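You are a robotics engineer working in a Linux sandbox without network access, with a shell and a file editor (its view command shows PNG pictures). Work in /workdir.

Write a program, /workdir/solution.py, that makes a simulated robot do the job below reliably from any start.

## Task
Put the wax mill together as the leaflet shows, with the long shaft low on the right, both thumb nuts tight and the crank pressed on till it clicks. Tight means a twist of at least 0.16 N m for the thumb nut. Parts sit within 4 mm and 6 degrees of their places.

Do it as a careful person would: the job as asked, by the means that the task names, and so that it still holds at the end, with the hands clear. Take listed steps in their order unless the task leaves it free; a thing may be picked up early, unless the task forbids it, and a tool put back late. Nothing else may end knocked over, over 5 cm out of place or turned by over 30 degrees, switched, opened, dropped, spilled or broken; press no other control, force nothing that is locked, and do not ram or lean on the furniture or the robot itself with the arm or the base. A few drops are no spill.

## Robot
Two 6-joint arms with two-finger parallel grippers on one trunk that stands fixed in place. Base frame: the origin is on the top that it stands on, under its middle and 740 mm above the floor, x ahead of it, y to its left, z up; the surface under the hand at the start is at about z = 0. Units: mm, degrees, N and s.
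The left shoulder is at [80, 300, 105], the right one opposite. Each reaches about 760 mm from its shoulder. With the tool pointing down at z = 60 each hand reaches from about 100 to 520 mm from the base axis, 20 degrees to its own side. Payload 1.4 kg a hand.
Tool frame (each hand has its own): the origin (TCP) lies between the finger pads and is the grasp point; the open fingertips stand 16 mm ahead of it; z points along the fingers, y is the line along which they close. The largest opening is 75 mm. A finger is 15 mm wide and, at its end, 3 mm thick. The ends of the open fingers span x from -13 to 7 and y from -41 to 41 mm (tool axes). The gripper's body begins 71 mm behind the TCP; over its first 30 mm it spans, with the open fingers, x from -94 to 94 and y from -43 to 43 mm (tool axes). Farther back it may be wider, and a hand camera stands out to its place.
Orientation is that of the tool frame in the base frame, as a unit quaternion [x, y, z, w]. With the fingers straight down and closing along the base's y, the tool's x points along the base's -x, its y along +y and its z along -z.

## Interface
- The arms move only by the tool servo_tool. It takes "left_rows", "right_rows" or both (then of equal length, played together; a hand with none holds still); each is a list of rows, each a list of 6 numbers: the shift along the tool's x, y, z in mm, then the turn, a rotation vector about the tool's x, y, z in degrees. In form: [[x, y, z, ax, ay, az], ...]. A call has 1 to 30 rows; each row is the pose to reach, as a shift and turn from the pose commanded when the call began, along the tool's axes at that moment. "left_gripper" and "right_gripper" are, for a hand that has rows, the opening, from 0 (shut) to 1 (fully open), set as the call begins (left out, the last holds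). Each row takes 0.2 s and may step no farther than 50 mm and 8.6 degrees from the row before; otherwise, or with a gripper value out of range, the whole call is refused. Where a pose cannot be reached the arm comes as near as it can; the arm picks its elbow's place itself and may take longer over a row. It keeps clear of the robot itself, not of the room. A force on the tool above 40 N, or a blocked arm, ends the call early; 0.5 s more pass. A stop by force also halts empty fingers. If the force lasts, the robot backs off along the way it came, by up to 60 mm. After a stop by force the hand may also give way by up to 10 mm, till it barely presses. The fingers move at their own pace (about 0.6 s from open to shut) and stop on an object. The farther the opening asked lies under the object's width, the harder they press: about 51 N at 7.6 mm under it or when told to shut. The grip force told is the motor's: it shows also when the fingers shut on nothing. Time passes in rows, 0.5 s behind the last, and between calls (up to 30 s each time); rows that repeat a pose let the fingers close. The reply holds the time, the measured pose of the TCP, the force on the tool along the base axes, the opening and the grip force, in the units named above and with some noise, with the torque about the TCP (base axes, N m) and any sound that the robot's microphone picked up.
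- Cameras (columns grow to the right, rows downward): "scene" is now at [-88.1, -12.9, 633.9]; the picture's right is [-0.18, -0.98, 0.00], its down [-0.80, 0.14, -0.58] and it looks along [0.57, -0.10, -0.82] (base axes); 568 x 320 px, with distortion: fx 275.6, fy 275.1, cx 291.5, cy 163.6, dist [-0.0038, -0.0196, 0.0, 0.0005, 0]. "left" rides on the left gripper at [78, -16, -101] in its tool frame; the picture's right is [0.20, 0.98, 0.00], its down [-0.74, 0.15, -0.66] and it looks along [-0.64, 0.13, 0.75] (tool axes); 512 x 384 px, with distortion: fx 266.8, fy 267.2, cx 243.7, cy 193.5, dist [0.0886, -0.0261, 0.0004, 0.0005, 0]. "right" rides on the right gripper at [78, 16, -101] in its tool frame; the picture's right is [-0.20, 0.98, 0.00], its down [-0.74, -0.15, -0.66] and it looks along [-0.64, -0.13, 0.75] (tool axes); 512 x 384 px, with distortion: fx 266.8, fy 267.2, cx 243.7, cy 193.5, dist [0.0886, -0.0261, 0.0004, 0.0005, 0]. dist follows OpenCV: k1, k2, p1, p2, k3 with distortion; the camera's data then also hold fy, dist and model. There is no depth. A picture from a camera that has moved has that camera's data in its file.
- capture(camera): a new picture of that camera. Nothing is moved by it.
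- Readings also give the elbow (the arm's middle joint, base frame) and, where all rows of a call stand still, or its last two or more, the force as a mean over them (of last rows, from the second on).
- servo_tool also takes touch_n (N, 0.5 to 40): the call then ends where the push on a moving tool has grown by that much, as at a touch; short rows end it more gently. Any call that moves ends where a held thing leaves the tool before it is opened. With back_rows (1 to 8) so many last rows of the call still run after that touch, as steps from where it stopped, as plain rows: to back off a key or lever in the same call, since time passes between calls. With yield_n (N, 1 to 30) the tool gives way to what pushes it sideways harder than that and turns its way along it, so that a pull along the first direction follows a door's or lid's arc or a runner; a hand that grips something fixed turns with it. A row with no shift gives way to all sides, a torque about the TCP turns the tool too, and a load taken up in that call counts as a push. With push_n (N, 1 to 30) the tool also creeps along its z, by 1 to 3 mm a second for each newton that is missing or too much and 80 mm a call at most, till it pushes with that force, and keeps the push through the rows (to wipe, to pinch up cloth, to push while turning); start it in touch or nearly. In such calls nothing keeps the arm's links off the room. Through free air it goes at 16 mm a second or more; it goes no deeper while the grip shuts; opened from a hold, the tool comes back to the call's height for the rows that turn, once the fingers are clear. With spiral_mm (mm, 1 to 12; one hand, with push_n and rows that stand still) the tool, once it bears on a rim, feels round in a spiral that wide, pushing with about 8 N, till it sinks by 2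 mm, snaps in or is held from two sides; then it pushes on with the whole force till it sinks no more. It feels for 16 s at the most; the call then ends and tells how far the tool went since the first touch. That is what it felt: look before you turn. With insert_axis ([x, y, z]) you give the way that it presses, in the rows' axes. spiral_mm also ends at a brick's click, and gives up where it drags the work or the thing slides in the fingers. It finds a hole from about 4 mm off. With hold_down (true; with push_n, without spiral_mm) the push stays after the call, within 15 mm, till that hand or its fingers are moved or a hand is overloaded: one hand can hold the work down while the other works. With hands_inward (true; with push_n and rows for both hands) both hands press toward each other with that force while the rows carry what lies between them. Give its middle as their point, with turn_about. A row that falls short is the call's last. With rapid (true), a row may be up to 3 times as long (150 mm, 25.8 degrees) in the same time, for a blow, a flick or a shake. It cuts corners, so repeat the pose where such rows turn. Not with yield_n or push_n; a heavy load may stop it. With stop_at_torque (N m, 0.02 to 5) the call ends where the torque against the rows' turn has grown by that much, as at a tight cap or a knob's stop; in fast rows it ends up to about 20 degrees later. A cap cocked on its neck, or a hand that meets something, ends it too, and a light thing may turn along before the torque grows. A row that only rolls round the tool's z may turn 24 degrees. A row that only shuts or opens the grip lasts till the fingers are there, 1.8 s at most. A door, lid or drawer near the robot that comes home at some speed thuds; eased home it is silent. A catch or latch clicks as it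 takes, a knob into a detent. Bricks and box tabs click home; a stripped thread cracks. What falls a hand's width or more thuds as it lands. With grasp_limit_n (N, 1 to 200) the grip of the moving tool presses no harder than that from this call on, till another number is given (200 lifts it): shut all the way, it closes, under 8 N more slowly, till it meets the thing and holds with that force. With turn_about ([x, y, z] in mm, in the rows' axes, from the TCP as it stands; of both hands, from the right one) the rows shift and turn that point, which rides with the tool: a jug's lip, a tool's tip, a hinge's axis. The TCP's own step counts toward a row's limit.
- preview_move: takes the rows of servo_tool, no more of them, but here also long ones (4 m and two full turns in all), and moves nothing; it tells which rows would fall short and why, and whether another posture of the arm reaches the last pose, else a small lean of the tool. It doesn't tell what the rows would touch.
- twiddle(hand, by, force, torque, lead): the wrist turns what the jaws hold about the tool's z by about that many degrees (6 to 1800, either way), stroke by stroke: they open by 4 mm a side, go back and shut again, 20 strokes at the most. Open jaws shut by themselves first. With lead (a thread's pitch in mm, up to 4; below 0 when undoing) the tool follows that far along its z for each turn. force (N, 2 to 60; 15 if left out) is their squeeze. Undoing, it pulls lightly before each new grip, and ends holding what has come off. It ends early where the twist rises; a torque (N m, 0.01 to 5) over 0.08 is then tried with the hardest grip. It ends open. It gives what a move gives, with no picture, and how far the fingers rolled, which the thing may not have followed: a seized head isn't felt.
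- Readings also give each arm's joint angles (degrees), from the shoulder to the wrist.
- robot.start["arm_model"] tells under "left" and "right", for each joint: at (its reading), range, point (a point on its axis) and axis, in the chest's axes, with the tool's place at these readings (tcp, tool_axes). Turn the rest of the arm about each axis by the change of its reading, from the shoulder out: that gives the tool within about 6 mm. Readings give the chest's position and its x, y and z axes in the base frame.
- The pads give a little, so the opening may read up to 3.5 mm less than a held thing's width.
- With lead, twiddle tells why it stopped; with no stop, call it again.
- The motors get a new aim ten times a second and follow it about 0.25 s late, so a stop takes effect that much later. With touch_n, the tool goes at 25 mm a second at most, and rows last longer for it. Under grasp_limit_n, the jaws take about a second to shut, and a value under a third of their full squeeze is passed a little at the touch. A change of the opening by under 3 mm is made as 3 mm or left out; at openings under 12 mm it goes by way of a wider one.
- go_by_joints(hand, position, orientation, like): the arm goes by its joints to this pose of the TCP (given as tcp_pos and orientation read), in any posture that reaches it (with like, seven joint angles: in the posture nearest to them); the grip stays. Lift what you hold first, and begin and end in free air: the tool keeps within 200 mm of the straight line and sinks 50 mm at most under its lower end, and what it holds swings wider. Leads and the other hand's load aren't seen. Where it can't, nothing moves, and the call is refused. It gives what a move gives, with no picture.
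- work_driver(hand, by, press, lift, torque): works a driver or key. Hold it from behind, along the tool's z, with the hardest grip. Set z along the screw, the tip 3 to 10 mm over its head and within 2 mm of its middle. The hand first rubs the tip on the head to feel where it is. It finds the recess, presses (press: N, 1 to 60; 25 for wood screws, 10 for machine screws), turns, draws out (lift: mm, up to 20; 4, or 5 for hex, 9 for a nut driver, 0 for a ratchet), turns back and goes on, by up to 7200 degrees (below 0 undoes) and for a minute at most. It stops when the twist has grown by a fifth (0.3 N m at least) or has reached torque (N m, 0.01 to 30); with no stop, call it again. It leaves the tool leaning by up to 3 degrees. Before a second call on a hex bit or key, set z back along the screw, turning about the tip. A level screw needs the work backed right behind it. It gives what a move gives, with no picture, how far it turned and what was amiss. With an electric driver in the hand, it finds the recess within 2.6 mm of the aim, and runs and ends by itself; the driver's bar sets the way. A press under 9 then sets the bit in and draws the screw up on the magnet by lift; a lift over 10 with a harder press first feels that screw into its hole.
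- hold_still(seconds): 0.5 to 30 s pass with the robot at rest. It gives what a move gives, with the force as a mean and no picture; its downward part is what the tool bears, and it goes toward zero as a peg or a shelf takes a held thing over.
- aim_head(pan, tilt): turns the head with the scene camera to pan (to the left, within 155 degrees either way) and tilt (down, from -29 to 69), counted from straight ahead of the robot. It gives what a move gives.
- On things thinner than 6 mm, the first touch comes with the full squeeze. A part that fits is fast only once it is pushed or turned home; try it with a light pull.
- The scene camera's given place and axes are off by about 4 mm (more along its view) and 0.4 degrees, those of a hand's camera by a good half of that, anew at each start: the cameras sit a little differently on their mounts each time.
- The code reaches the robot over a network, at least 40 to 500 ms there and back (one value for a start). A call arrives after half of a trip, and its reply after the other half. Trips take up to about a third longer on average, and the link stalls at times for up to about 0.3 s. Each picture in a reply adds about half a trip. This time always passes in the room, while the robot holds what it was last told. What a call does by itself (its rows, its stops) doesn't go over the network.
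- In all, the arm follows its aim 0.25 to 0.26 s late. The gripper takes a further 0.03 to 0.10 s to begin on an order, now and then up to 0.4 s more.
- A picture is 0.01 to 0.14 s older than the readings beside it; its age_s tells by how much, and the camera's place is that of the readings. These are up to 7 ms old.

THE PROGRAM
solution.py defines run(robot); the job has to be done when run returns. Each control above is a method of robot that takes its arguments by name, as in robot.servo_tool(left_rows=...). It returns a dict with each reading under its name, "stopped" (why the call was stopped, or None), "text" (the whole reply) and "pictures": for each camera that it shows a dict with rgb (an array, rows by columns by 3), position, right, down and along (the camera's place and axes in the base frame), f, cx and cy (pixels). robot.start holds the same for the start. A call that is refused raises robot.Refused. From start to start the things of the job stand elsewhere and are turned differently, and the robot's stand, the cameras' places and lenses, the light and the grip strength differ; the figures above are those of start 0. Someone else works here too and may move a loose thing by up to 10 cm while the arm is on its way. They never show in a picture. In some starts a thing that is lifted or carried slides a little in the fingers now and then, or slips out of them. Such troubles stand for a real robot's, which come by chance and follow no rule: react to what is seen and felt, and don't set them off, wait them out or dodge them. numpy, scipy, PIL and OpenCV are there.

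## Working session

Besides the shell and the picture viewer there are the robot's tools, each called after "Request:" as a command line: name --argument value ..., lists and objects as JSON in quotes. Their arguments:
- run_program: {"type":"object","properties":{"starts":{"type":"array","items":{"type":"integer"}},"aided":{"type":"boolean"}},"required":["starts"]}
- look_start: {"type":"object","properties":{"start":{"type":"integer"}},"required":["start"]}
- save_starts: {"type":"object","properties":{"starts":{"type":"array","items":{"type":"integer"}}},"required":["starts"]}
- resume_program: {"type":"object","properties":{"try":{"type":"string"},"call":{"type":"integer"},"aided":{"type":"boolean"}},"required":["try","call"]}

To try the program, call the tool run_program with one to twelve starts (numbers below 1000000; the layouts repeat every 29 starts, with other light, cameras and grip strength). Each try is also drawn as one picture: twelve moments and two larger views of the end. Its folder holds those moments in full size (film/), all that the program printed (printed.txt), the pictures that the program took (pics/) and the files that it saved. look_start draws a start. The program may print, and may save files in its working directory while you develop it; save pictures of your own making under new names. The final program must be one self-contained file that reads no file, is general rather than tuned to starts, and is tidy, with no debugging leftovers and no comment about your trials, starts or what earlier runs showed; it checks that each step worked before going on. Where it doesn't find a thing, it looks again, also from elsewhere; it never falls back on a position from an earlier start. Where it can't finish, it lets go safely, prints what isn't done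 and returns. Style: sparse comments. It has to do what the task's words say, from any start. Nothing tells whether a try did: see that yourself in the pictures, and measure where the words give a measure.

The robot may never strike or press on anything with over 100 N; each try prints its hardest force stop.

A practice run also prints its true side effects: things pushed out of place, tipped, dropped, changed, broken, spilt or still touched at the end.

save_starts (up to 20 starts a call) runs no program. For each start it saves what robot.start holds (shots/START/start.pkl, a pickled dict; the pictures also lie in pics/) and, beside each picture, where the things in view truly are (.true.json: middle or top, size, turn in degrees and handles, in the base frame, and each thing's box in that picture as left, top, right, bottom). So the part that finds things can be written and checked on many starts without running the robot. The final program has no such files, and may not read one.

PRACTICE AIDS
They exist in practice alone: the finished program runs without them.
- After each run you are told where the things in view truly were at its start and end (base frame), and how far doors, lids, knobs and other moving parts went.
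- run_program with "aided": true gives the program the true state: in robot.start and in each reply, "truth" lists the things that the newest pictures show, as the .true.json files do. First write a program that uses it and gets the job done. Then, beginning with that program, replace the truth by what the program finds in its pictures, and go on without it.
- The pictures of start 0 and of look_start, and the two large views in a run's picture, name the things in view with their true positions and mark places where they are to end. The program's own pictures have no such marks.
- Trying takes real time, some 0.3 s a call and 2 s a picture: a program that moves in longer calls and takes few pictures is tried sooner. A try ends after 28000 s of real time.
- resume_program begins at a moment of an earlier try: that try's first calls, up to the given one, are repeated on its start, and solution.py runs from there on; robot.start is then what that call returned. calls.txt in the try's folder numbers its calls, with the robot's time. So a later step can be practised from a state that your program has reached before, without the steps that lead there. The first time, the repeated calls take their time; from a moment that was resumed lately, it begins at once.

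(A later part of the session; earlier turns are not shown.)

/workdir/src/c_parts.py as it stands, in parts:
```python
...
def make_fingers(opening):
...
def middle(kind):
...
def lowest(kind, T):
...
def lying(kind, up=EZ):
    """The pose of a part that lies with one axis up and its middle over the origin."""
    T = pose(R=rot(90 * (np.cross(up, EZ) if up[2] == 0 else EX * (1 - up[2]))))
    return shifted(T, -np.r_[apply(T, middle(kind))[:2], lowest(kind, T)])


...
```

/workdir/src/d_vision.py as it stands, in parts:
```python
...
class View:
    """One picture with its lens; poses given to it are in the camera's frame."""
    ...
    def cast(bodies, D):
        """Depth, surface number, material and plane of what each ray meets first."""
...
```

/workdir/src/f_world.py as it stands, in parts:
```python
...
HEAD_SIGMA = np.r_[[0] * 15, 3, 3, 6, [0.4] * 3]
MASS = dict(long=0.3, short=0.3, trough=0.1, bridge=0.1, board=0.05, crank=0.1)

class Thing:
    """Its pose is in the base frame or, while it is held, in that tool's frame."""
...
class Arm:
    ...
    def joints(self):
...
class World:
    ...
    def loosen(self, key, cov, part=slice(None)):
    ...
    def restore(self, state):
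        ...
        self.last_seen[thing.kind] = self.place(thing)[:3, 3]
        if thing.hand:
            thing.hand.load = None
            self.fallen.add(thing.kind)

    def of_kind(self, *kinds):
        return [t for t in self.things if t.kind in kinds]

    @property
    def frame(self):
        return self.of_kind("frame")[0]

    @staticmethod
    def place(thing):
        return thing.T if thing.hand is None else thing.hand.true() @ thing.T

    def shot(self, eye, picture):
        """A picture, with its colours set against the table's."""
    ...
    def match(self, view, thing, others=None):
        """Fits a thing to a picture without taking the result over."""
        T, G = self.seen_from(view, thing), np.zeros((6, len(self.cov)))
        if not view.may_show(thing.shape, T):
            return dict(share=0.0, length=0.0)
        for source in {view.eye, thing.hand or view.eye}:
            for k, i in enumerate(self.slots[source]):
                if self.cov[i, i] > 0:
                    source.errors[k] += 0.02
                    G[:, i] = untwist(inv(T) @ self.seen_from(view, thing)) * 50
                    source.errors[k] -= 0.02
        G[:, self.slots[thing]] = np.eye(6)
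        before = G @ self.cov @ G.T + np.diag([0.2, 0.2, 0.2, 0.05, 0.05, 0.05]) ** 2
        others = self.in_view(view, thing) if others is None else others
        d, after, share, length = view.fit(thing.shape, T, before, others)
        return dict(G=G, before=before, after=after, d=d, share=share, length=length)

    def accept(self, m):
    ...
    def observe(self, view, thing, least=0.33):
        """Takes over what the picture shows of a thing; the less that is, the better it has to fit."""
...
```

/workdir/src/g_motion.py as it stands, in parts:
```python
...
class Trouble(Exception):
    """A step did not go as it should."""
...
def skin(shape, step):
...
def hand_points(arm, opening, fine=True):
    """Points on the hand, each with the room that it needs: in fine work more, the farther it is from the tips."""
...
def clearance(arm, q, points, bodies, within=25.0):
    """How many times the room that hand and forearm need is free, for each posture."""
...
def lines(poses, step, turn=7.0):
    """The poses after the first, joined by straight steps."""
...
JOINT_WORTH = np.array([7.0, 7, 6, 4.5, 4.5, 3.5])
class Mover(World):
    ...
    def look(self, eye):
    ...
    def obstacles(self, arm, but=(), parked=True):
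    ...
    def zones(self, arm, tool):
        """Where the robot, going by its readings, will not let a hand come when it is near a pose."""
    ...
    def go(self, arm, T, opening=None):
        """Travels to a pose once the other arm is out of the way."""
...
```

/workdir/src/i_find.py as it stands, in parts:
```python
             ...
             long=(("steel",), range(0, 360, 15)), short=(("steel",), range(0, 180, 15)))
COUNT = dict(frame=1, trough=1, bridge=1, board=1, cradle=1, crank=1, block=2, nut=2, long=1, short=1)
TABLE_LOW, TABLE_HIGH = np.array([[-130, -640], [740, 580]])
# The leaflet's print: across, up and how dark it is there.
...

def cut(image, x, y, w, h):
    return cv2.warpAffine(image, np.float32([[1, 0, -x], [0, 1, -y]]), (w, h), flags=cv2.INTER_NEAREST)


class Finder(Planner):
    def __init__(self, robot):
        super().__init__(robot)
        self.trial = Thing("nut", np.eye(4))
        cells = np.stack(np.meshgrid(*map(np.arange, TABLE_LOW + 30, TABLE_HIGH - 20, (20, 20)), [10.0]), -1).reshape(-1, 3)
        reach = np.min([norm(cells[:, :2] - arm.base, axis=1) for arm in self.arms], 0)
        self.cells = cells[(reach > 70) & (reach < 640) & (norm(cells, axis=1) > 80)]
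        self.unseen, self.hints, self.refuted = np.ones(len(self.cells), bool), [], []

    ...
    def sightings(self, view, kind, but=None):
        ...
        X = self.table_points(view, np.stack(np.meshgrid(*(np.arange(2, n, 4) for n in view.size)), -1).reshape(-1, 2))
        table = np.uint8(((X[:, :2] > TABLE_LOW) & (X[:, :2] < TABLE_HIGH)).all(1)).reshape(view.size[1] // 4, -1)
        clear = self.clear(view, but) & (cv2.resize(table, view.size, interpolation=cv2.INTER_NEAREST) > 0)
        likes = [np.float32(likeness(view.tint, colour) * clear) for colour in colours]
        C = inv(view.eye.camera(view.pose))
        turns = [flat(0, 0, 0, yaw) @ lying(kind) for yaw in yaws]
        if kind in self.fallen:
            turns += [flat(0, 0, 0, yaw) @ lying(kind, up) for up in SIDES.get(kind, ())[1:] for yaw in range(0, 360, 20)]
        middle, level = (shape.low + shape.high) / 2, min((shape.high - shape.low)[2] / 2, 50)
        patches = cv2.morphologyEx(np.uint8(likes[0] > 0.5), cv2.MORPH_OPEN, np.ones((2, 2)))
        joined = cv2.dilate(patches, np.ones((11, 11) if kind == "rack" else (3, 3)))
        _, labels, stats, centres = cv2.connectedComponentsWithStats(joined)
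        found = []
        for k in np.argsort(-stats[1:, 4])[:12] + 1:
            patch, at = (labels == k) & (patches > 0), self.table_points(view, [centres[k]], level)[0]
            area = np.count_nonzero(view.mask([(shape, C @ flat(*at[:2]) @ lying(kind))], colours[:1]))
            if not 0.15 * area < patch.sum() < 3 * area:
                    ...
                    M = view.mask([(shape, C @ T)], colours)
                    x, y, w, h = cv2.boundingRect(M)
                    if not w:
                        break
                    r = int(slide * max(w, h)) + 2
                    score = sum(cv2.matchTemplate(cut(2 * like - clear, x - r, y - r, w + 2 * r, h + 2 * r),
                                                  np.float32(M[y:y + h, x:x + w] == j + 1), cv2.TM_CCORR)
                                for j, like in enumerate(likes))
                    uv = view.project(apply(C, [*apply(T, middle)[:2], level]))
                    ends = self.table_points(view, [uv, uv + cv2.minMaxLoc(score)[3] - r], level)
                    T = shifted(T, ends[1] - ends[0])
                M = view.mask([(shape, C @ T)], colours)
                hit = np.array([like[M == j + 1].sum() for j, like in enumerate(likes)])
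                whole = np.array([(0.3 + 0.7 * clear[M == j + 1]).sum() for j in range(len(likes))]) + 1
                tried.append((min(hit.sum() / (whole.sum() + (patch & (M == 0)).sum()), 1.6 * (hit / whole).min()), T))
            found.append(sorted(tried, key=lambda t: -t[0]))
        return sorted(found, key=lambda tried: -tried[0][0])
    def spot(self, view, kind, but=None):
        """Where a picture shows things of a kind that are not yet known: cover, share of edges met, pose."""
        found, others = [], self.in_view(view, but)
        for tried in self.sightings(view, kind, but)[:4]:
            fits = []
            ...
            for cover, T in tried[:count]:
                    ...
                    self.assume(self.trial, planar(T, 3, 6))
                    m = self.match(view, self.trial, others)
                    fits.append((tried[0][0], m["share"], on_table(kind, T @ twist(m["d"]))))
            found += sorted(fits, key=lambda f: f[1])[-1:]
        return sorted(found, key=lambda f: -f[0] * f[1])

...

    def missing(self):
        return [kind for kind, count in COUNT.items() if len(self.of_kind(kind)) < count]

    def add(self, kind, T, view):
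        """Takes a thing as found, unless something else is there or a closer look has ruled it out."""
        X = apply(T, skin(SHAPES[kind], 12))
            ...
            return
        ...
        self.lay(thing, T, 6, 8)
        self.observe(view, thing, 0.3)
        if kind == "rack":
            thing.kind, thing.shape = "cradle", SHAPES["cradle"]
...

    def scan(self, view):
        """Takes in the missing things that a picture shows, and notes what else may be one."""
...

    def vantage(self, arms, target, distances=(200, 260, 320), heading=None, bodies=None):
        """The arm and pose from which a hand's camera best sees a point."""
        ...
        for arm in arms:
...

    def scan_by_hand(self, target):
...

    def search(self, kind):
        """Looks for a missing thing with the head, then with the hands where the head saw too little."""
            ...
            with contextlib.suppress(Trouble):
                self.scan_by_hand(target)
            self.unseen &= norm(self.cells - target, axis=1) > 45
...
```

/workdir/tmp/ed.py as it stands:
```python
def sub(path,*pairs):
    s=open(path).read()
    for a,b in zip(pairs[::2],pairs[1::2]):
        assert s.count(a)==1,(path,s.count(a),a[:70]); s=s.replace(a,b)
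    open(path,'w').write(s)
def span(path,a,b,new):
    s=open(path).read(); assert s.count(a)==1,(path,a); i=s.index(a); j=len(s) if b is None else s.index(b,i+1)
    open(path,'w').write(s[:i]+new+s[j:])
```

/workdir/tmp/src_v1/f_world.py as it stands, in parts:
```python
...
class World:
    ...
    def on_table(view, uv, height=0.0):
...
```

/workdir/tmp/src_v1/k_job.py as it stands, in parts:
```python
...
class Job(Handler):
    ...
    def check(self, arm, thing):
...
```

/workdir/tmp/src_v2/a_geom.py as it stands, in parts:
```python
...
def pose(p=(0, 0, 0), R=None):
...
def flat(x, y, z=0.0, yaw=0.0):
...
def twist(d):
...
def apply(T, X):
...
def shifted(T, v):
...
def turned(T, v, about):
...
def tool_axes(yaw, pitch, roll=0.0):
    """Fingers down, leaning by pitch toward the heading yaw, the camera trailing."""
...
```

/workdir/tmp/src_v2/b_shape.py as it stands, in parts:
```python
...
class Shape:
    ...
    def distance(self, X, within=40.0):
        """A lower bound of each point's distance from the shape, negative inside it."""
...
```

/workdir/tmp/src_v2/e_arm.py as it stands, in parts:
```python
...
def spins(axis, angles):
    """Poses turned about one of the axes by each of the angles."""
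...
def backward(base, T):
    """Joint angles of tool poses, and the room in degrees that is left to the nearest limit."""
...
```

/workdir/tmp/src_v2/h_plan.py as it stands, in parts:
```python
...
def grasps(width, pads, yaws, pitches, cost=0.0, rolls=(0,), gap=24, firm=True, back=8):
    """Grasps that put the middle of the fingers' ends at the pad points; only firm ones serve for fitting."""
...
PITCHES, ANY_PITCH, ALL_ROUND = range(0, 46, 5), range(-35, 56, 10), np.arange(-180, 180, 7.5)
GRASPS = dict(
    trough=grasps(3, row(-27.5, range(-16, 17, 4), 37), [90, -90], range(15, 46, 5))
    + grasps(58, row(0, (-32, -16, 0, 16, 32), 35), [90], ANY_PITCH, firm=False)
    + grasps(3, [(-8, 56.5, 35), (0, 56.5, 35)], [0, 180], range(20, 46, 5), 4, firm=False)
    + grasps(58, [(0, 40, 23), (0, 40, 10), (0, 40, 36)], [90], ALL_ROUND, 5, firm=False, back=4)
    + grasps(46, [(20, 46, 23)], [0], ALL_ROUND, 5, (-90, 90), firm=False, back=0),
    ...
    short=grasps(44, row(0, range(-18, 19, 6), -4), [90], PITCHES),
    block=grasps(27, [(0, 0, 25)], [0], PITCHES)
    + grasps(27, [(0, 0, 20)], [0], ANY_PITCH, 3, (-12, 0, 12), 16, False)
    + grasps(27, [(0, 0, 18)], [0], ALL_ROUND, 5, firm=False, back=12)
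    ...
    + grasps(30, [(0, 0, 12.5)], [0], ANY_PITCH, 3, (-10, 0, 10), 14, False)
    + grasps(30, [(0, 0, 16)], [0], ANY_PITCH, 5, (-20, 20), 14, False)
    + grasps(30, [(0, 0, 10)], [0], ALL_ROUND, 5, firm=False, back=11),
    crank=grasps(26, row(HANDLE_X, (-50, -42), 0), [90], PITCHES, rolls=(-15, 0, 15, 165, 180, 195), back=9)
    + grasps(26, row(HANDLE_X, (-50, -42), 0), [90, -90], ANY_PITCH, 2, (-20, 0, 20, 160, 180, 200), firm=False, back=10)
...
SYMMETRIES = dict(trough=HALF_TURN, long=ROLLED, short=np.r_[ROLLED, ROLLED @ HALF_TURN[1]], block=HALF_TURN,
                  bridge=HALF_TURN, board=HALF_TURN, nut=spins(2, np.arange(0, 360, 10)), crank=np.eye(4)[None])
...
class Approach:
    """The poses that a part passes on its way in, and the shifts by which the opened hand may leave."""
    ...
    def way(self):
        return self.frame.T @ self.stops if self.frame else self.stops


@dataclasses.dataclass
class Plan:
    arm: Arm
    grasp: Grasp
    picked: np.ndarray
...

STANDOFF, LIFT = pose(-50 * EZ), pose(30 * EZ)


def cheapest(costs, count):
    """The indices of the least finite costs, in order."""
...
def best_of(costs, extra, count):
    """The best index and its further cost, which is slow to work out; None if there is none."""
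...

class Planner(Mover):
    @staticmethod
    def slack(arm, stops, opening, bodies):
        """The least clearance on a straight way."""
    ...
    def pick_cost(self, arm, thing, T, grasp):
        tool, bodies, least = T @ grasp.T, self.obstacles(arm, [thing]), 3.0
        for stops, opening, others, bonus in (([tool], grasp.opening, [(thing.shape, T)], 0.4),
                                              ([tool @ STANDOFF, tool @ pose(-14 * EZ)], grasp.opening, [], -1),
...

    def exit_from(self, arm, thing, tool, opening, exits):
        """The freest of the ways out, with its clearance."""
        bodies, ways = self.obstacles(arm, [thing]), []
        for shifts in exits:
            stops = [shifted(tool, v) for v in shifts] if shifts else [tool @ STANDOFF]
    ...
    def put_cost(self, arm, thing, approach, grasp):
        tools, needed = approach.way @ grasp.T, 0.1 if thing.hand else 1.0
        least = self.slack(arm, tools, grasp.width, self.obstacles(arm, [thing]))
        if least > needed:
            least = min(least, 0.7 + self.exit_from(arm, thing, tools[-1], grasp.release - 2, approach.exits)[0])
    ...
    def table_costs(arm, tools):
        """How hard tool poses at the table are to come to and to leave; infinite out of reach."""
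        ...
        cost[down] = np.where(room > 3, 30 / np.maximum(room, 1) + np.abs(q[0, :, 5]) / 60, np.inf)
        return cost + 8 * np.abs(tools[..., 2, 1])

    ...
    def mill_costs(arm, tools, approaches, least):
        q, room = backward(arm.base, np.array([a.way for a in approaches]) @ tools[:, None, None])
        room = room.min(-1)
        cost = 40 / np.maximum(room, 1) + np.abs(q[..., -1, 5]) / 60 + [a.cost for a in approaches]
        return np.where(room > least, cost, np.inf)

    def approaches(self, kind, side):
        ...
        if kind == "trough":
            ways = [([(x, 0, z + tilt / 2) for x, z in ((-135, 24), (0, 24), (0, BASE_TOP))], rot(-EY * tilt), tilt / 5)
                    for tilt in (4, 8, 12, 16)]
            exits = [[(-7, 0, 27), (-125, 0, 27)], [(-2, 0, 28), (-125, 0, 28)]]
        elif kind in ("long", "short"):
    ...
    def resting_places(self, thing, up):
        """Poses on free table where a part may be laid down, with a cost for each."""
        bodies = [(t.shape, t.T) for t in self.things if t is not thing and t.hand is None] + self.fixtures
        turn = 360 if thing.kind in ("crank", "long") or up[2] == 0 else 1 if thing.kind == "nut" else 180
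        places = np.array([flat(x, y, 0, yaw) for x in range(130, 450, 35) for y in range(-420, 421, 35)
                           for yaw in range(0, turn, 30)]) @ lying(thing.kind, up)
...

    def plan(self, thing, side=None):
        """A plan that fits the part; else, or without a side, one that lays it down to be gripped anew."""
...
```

```bash
cd /workdir; diff -q src tmp/src_v2 | grep -v pycache; ./py -c "import k_job; print('imports')"; grep -n "def zones\|def state\|def lens\|FOOT_ZONE =\|def middle" src/*.py
```

```text
Files src/c_parts.py and tmp/src_v2/c_parts.py differ
Files src/d_vision.py and tmp/src_v2/d_vision.py differ
Files src/f_world.py and tmp/src_v2/f_world.py differ
Files src/g_motion.py and tmp/src_v2/g_motion.py differ
Files src/i_find.py and tmp/src_v2/i_find.py differ
imports
src/c_parts.py:111:FOOT_ZONE = plain(np.vstack([lathe([(26, 0), (26, 34), (22.5, 47), (13, 56.5), (1, 60)], 2, at, 12)
src/c_parts.py:125:def middle(kind):
src/f_world.py:63:    def lens(self):
src/f_world.py:109:    def state(self):
src/g_motion.py:87:    def zones(self, arm, tool):
```

```bash
cd /workdir; cat > tmp/t.py <<'E'
from ed import *
P='src/h_plan.py'
sub(P,
'''    block=grasps(27, [(0, 0, 25)], [0], PITCHES)
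''','''    block=grasps(27, [(0, 0, 25)], [0], PITCHES) + grasps(27, [(-2, 0, 24)], [0], range(55, 101, 5), 3)
''',
'''    + grasps(30, [(0, 0, 16)], [0], ANY_PITCH, 5, (-20, 20), 14, False)
''','''    + grasps(30, [(0, 0, 16)], [0], ANY_PITCH, 5, (-20, 20), 14, False)
    + grasps(30, [(-6, 0, 14), (5, 0, 14)], [0], ANY_PITCH, 6, (-10, 0, 10), 11, False)
''',
'''        return self.frame.T @ self.stops if self.frame else self.stops
''','''        return self.frame.T @ self.stops if self.frame else self.stops

    @property
    def direction(self):
        A, B = self.way[1:3, :3, 3]
        return (B - A) / norm(B - A)
''',
'''class Planner(Mover):
''','''def shunning(arm, tools):
    """The added cost of tool poses like those that have failed before."""
    return sum(4.0 * ((norm(tools[..., :3, 3] - T[:3, 3], axis=-1) < 40)
                      & ((tools[..., :3, :3] * T[:3, :3]).sum((-1, -2)) > 2.85)) for T in arm.shunned)


def tipped(kind, grasp, angles):
    """Small turns about the line between the fingers, after which a part that is let go falls back on its side."""
    return np.array([turned(np.eye(4), angle * grasp.T[:3, 1], middle(kind)) for angle in angles])


def above_table(tools):
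    """Whether a hand comes from above and stays off the table."""
    X = np.r_[PALM.corners, HAND["left"].corners[-8:], np.vstack([V for _, V in make_fingers(42)])]
    return ((tools[..., 2, :3] @ X.T).min(-1) + tools[..., 2, 3] > 1.5) & (tools[..., 2, 2] < -0.55)


class Planner(Mover):
''',
'''        tool, bodies, least = T @ grasp.T, self.obstacles(arm, [thing]), 3.0
''','''        tool, least = T @ grasp.T, 3.0
        bodies = self.obstacles(arm, [thing]) + self.zones(arm, tool)
''',
'''        bodies, ways = self.obstacles(arm, [thing]), []
''','''        bodies, ways = self.obstacles(arm, [thing]) + self.zones(arm, tool), []
''',
'''        least = self.slack(arm, tools, grasp.width, self.obstacles(arm, [thing]))
''','''        X = np.vstack([apply(T, skin(thing.shape, 16)) for T in lines([approach.way[0], *approach.way], 20)])
        loose = [t for t in self.things if t is not thing and not t.placed and t.kind != "frame"]
        least = min([t.shape.distance(apply(inv(t.T), X), 12.0).min() / 5 for t in loose] + [3.0])
        if least > needed:
            bodies = self.obstacles(arm, [thing]) + self.zones(arm, tools[-1])
            least = min(least + 1, self.slack(arm, tools, grasp.width, bodies))
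''',
'''        return cost + 8 * np.abs(tools[..., 2, 1])''','''        return cost + 8 * np.abs(tools[..., 2, 1]) + shunning(arm, tools)''',
'''        q, room = backward(arm.base, np.array([a.way for a in approaches]) @ tools[:, None, None])
''','''        tools = np.array([a.way for a in approaches]) @ tools[:, None, None]
        q, room = backward(arm.base, tools)
''',
'''        return np.where(room > least, cost, np.inf)''','''        return np.where(room > least, cost + shunning(arm, tools[:, :, 2]), np.inf)''',
'''            ways = [([(x, 0, z + tilt / 2) for x, z in ((-135, 24), (0, 24), (0, BASE_TOP))], rot(-EY * tilt), tilt / 5)
                    for tilt in (4, 8, 12, 16)]
''','''            ways = [([(x, 0, z + tilt / 2) for x, z in ((-135, high), (0, high), (0, BASE_TOP))], rot(-EY * tilt),
                     tilt / 5 + high / 12 - 2) for tilt in (4, 8, 12, 16) for high in (24, 42)]
''',
'''        bodies = [(t.shape, t.T) for t in self.things if t is not thing and t.hand is None] + self.fixtures
''','''        bodies = [(t.shape, t.T) for t in self.things if t is not thing and t.hand is None] + self.fixtures
        bodies += [(SHAPES["trough"], flat(*at[:2])) for kind, at in self.last_seen.items() if kind in self.missing()]
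''')
span(P,'    def plan(self, thing',None,'''    def plan(self, thing, side, stopover=False):
        """A plan that fits the part; else, or if a stopover is asked, one that lays it down to be gripped anew."""
        kind, options, turns = thing.kind, GRASPS[thing.kind], SYMMETRIES[thing.kind]
        if thing.hand:
            options = [dataclasses.replace(thing.grasp, T=inv(thing.T))] + options
        approaches, poses = self.approaches(kind, side), self.place(thing) @ turns
        tools, own, firm = (np.array([getattr(g, key) for g in options]) for key in ("T", "cost", "firm"))
        pick = np.array([self.table_costs(arm, poses @ tools[:, None]) for arm in self.arms])
        put = np.full((2, len(options), len(approaches)), np.inf)
        put[:, firm] = [self.mill_costs(arm, tools[firm], approaches, 1 if thing.hand else 4) for arm in self.arms]
        if thing.hand:
            pick[:] = np.inf
            pick[self.arms.index(thing.hand), 0, 0] = 0

        @functools.cache
        def picked(a, g):
            if thing.hand:
                return poses[0], 0
            k, cost = best_of(pick[a, g], lambda k: self.pick_cost(self.arms[a], thing, poses[k], options[g]), 36)
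            return k and poses[k], cost

        @functools.cache
        def fitted(a, g):
            k, cost = best_of(put[a, g], lambda k: self.put_cost(self.arms[a], thing, approaches[k], options[g]), 24)
            return k and approaches[k[0]], cost

        def both(a, g):
            return picked(a, g)[1] + fitted(a, g)[1] if np.isfinite(picked(a, g)[1]) else np.inf

        def some(among, costs, check=lambda a, g: (None, 0)):
            """A few grasps of each arm that pass the check, with their costs."""
            costs = np.where(among, own + costs.min(2), np.inf)
            found = [(a, g) for a in (0, 1) for g in itertools.islice(
                (g for g, in cheapest(costs[a], 400) if np.isfinite(check(a, g)[1])), 8)]
            return [(self.arms[a], options[g], check(a, g)[0], costs[a, g] + check(a, g)[1]) for a, g in found]

        direct = not stopover and best_of(own + pick.min(2) + put.min(2), both, 250)[0]
        if direct:
            return Plan(self.arms[direct[0]], options[direct[1]], picked(*direct)[0], fitted(*direct)[0])
        ups, tips = SIDES.get(kind, [EZ]), np.array([tipped(kind, g, TIPS[:3]) @ g.T for g in options])
        usable = np.array([above_table(lying(kind, up) @ turns[:, None, None] @ tips).any(0) for up in ups])
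        takes, lays = usable[..., 0], usable.any(2)
        takes[:, 0] &= thing.hand is None
        onward = [functools.partial(some, take, put, fitted) for take in takes]
        for _ in range(3):
            leads = np.zeros(len(options), bool)
            for up, lay, seconds in zip(ups, lays, onward):
                if seconds := seconds():
                    leads |= lay
                    firsts = some(lay, pick, picked)
                    if plan := firsts and self.plan_stopover(thing, up, firsts, seconds, TIPS[:3]):
                        return plan
            onward = [functools.partial(some, take & leads, np.zeros((2, 1, 1))) for take in takes]
        for up in ups if thing.hand else ():
            if plan := self.plan_stopover(thing, up, some(True, pick, picked), [], TIPS):
                return plan
        raise Trouble(f"no grasp was found for the {kind}")

    def plan_stopover(self, thing, up, firsts, seconds, angles):
        """Lays a part down with one of the first grasps where one of the second ones can take it."""
        kind, turns, legs = thing.kind, SYMMETRIES[thing.kind], []
        turns = turns[::3 if len(turns) > 2 else 1]
        for arm, grasp, picked, cost in firsts:
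            tips = [(tip, abs(angle)) for tip, angle in zip(tipped(kind, grasp, angles), angles)
                    if above_table(lying(kind, up) @ turns @ tip @ grasp.T).any()]
            legs += [(arm, grasp, picked, cost + angle / 3, tip) for tip, angle in tips[:2]]
        legs = sorted(legs, key=lambda leg: leg[3])[:16]
        places, spot = self.resting_places(thing, up)
        if not legs or not len(places):
            return None
        places = places[:, None] @ turns

        def costs(arm, T, cost):
            return self.table_costs(arm, places @ T) + np.where(above_table(places[0] @ T), cost, np.inf)

        down = np.array([costs(arm, tip @ grasp.T, cost) for arm, grasp, _, cost, tip in legs])
        again = np.array([costs(arm, grasp.T, cost) for arm, grasp, _, cost in seconds])

        @functools.cache
        def hop(i, p):
            P = places[p, down[i, p].argmin()] @ legs[i][4]
            P = shifted(P, -EZ * lowest(kind, P))
            approach = Approach(np.array([LIFT @ P, pose(4 * EZ) @ P, P]), [None])
            return approach, self.put_cost(legs[i][0], thing, approach, legs[i][1])

        @functools.cache
        def retaken(j, p):
            return self.pick_cost(seconds[j][0], thing, places[p, again[j, p].argmin()], seconds[j][1]) if seconds else 0

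        total = down.min(2)[:, None] + (1.5 * again.min(2) if seconds else 0) + spot
        for table in (total, total + self.random.uniform(0, 12, total.shape)):
            found = best_of(table, lambda i, j, p: hop(i, p)[1] + (np.isfinite(hop(i, p)[1]) and retaken(j, p)), 200)[0]
            if found:
                return Plan(*legs[found[0]][:3], hop(found[0], found[2])[0])
''')
sub(P,'''STANDOFF, LIFT = pose(-50 * EZ), pose(30 * EZ)
''','''STANDOFF, LIFT, TIPS = pose(-50 * EZ), pose(30 * EZ), (0, 12, -12, 25, -25, 40, -40)
''')
sub('src/i_find.py','''COUNT = dict(frame=1, trough=1, bridge=1, board=1, cradle=1, crank=1, block=2, nut=2, long=1, short=1)
''','',
'''    def missing(self):
        return [kind for kind, count in COUNT.items() if len(self.of_kind(kind)) < count]

''','')
sub('src/f_world.py','''MASS = dict(''','''COUNT = dict(frame=1, trough=1, bridge=1, board=1, cradle=1, crank=1, block=2, nut=2, long=1, short=1)
MASS = dict(''','''    @property
    def frame(self):''','''    def missing(self):
        return [kind for kind, count in COUNT.items() if len(self.of_kind(kind)) < count]

    @property
    def frame(self):''')
F='src/i_find.py'
sub(F,'''        middle, level = (shape.low + shape.high) / 2, min((shape.high - shape.low)[2] / 2, 50)''',
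'''        level = min((shape.high - shape.low)[2] / 2, 50)''',
'''apply(T, middle)[:2]''','''apply(T, middle(kind))[:2]''',
'''                    m = self.match(view, self.trial, others)
                    fits.append((tried[0][0], m["share"], on_table(kind, T @ twist(m["d"]))))
''','''                    m = self.match(view, self.trial, others)
                    unlikely = (T[2, 2] < 0.9) * (0.1 if view.eye is self.head else 0.02)
                    fits.append((tried[0][0], m["share"] - unlikely, on_table(kind, T @ twist(m["d"]))))
''',
'''        self.observe(view, thing, 0.3)
''','''        self.track([view], thing, [np.zeros((6, 6))])
''',
'''def cut(image''','''SIGHTS = np.array([pose(R=tool_axes(yaw, pitch)) for yaw in range(-180, 180, 15) for pitch in range(5, 81, 15)])


def cut(image''')
span(F,'    def vantage(','    def search(','''    def vantage(self, arms, X, dislike, distances=(200, 260, 320), but=(), busy=()):
        """The arm and pose from which a hand's camera best sees some points, or None.

        dislike rates the directions of view; busy are postures of the other arm, the first of which hides the view."""
        along, tools, costs = SIGHTS[:, :3, 2], [], []
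        other = self.other(arms[0])
        hiding = [(t.shape, t.T) for t in self.things if t not in but and not t.hand] + self.fixtures
        hiding += other.bodies(busy[0]) if len(busy) else []
        seen = np.mean([View.cast([(shape, pose(-x) @ T) for shape, T in hiding], -along)[0] > 300 for x in X], 0)
        outlook = np.where(seen > 0.2, dislike(along) + 10 * (1 - seen), np.inf)[:, None, None]
        cameras = (pose(np.mean(X, 0)) @ SIGHTS[:, None, None] @ spins(2, np.arange(0, 360, 20))[:, None]
                   @ np.array([pose((0, -0.12 * d, -d)) for d in distances]))
        for arm in arms:
            T = cameras @ inv(arm.mount)
            q, room = backward(arm.base, T)
            cost = norm((q - arm.joints()) * JOINT_WORTH, axis=-1) / 300 + 20 / np.maximum(room, 1)
            cost += outlook + np.array(distances) / 100 + shunning(arm, T)
            at = T[..., :3, 3]
            inside = ((at[..., :2] > TABLE_LOW + 60) & (at[..., :2] < TABLE_HIGH - 60)).all(-1) & (at[..., 2] > 95)
            tools.append(T.reshape(-1, 4, 4))
            costs.append(np.where((room > 6) & inside, cost, np.inf).ravel())
        for a, k in cheapest(np.array(costs), 500):
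            arm, T = arms[a], tools[a][k]
            q, eye = backward(arm.base, T)[0][None], (T @ arm.mount)[:3, 3]
            points, own = hand_points(arm, 75, False), [(shape, pose(-eye) @ B) for shape, B in arm.bodies(q[0])[3:]]
            if (all(clearance(arm, q, points, other.bodies(posture), 45)[0] > 35 for posture in busy)
                    and clearance(arm, q, points, self.obstacles(arm, parked=not len(busy)), 30)[0] > 22
                    and View.cast(own, (np.mean(X, 0) - eye)[None])[0][0] > 1):
                return arm, T

    def look_from(self, place):
        """Takes a camera to a place that vantage gave."""
        if not place:
            raise Trouble("no place to look from")
        self.attempt = place
        self.go(*place, 75)
        self.attempt = None
        return self.look(place[0])

    def track(self, views, thing, doubts, least=0.3):
        """Follows a thing that may have moved by any of the doubts; tells whether it is there, or None if hidden."""
        start, results = self.state(), []
        for k, doubt in enumerate(doubts):
            self.restore(start)
            self.loosen(thing, doubt)
            score, verdicts = -0.05 * k, []
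            for view in views:
                m = self.match(view, thing)
                score += (m["share"] - 0.4) * m["length"] / (m["length"] + 100)
                if m["length"] > (25 if view.eye is self.head else 60):
                    verdicts.append(m["share"] > least)
                    if m["share"] > 0.3:
                        self.accept(m)
            results.append((score, any(verdicts) if verdicts else None, self.state()))
        _, found, state = max(results, key=lambda result: result[0])
        self.restore(state if found else start)
        return found

''')
sub(F,'''                self.scan_by_hand(target)''','''                self.scan(self.look_from(self.vantage(self.arms, [target + 10 * EZ], lambda along: 3 * along[:, 2])))''',
'''        self.trial = Thing("nut", np.eye(4))''','''        self.trial, self.attempt = Thing("nut", np.eye(4)), None''')
sub('src/f_world.py','''            return dict(share=0.0, length=0.0)''','''            return dict(d=np.zeros(6), share=0.0, length=0.0)''')
E
./py tmp/t.py
```

```text
(no output)
```

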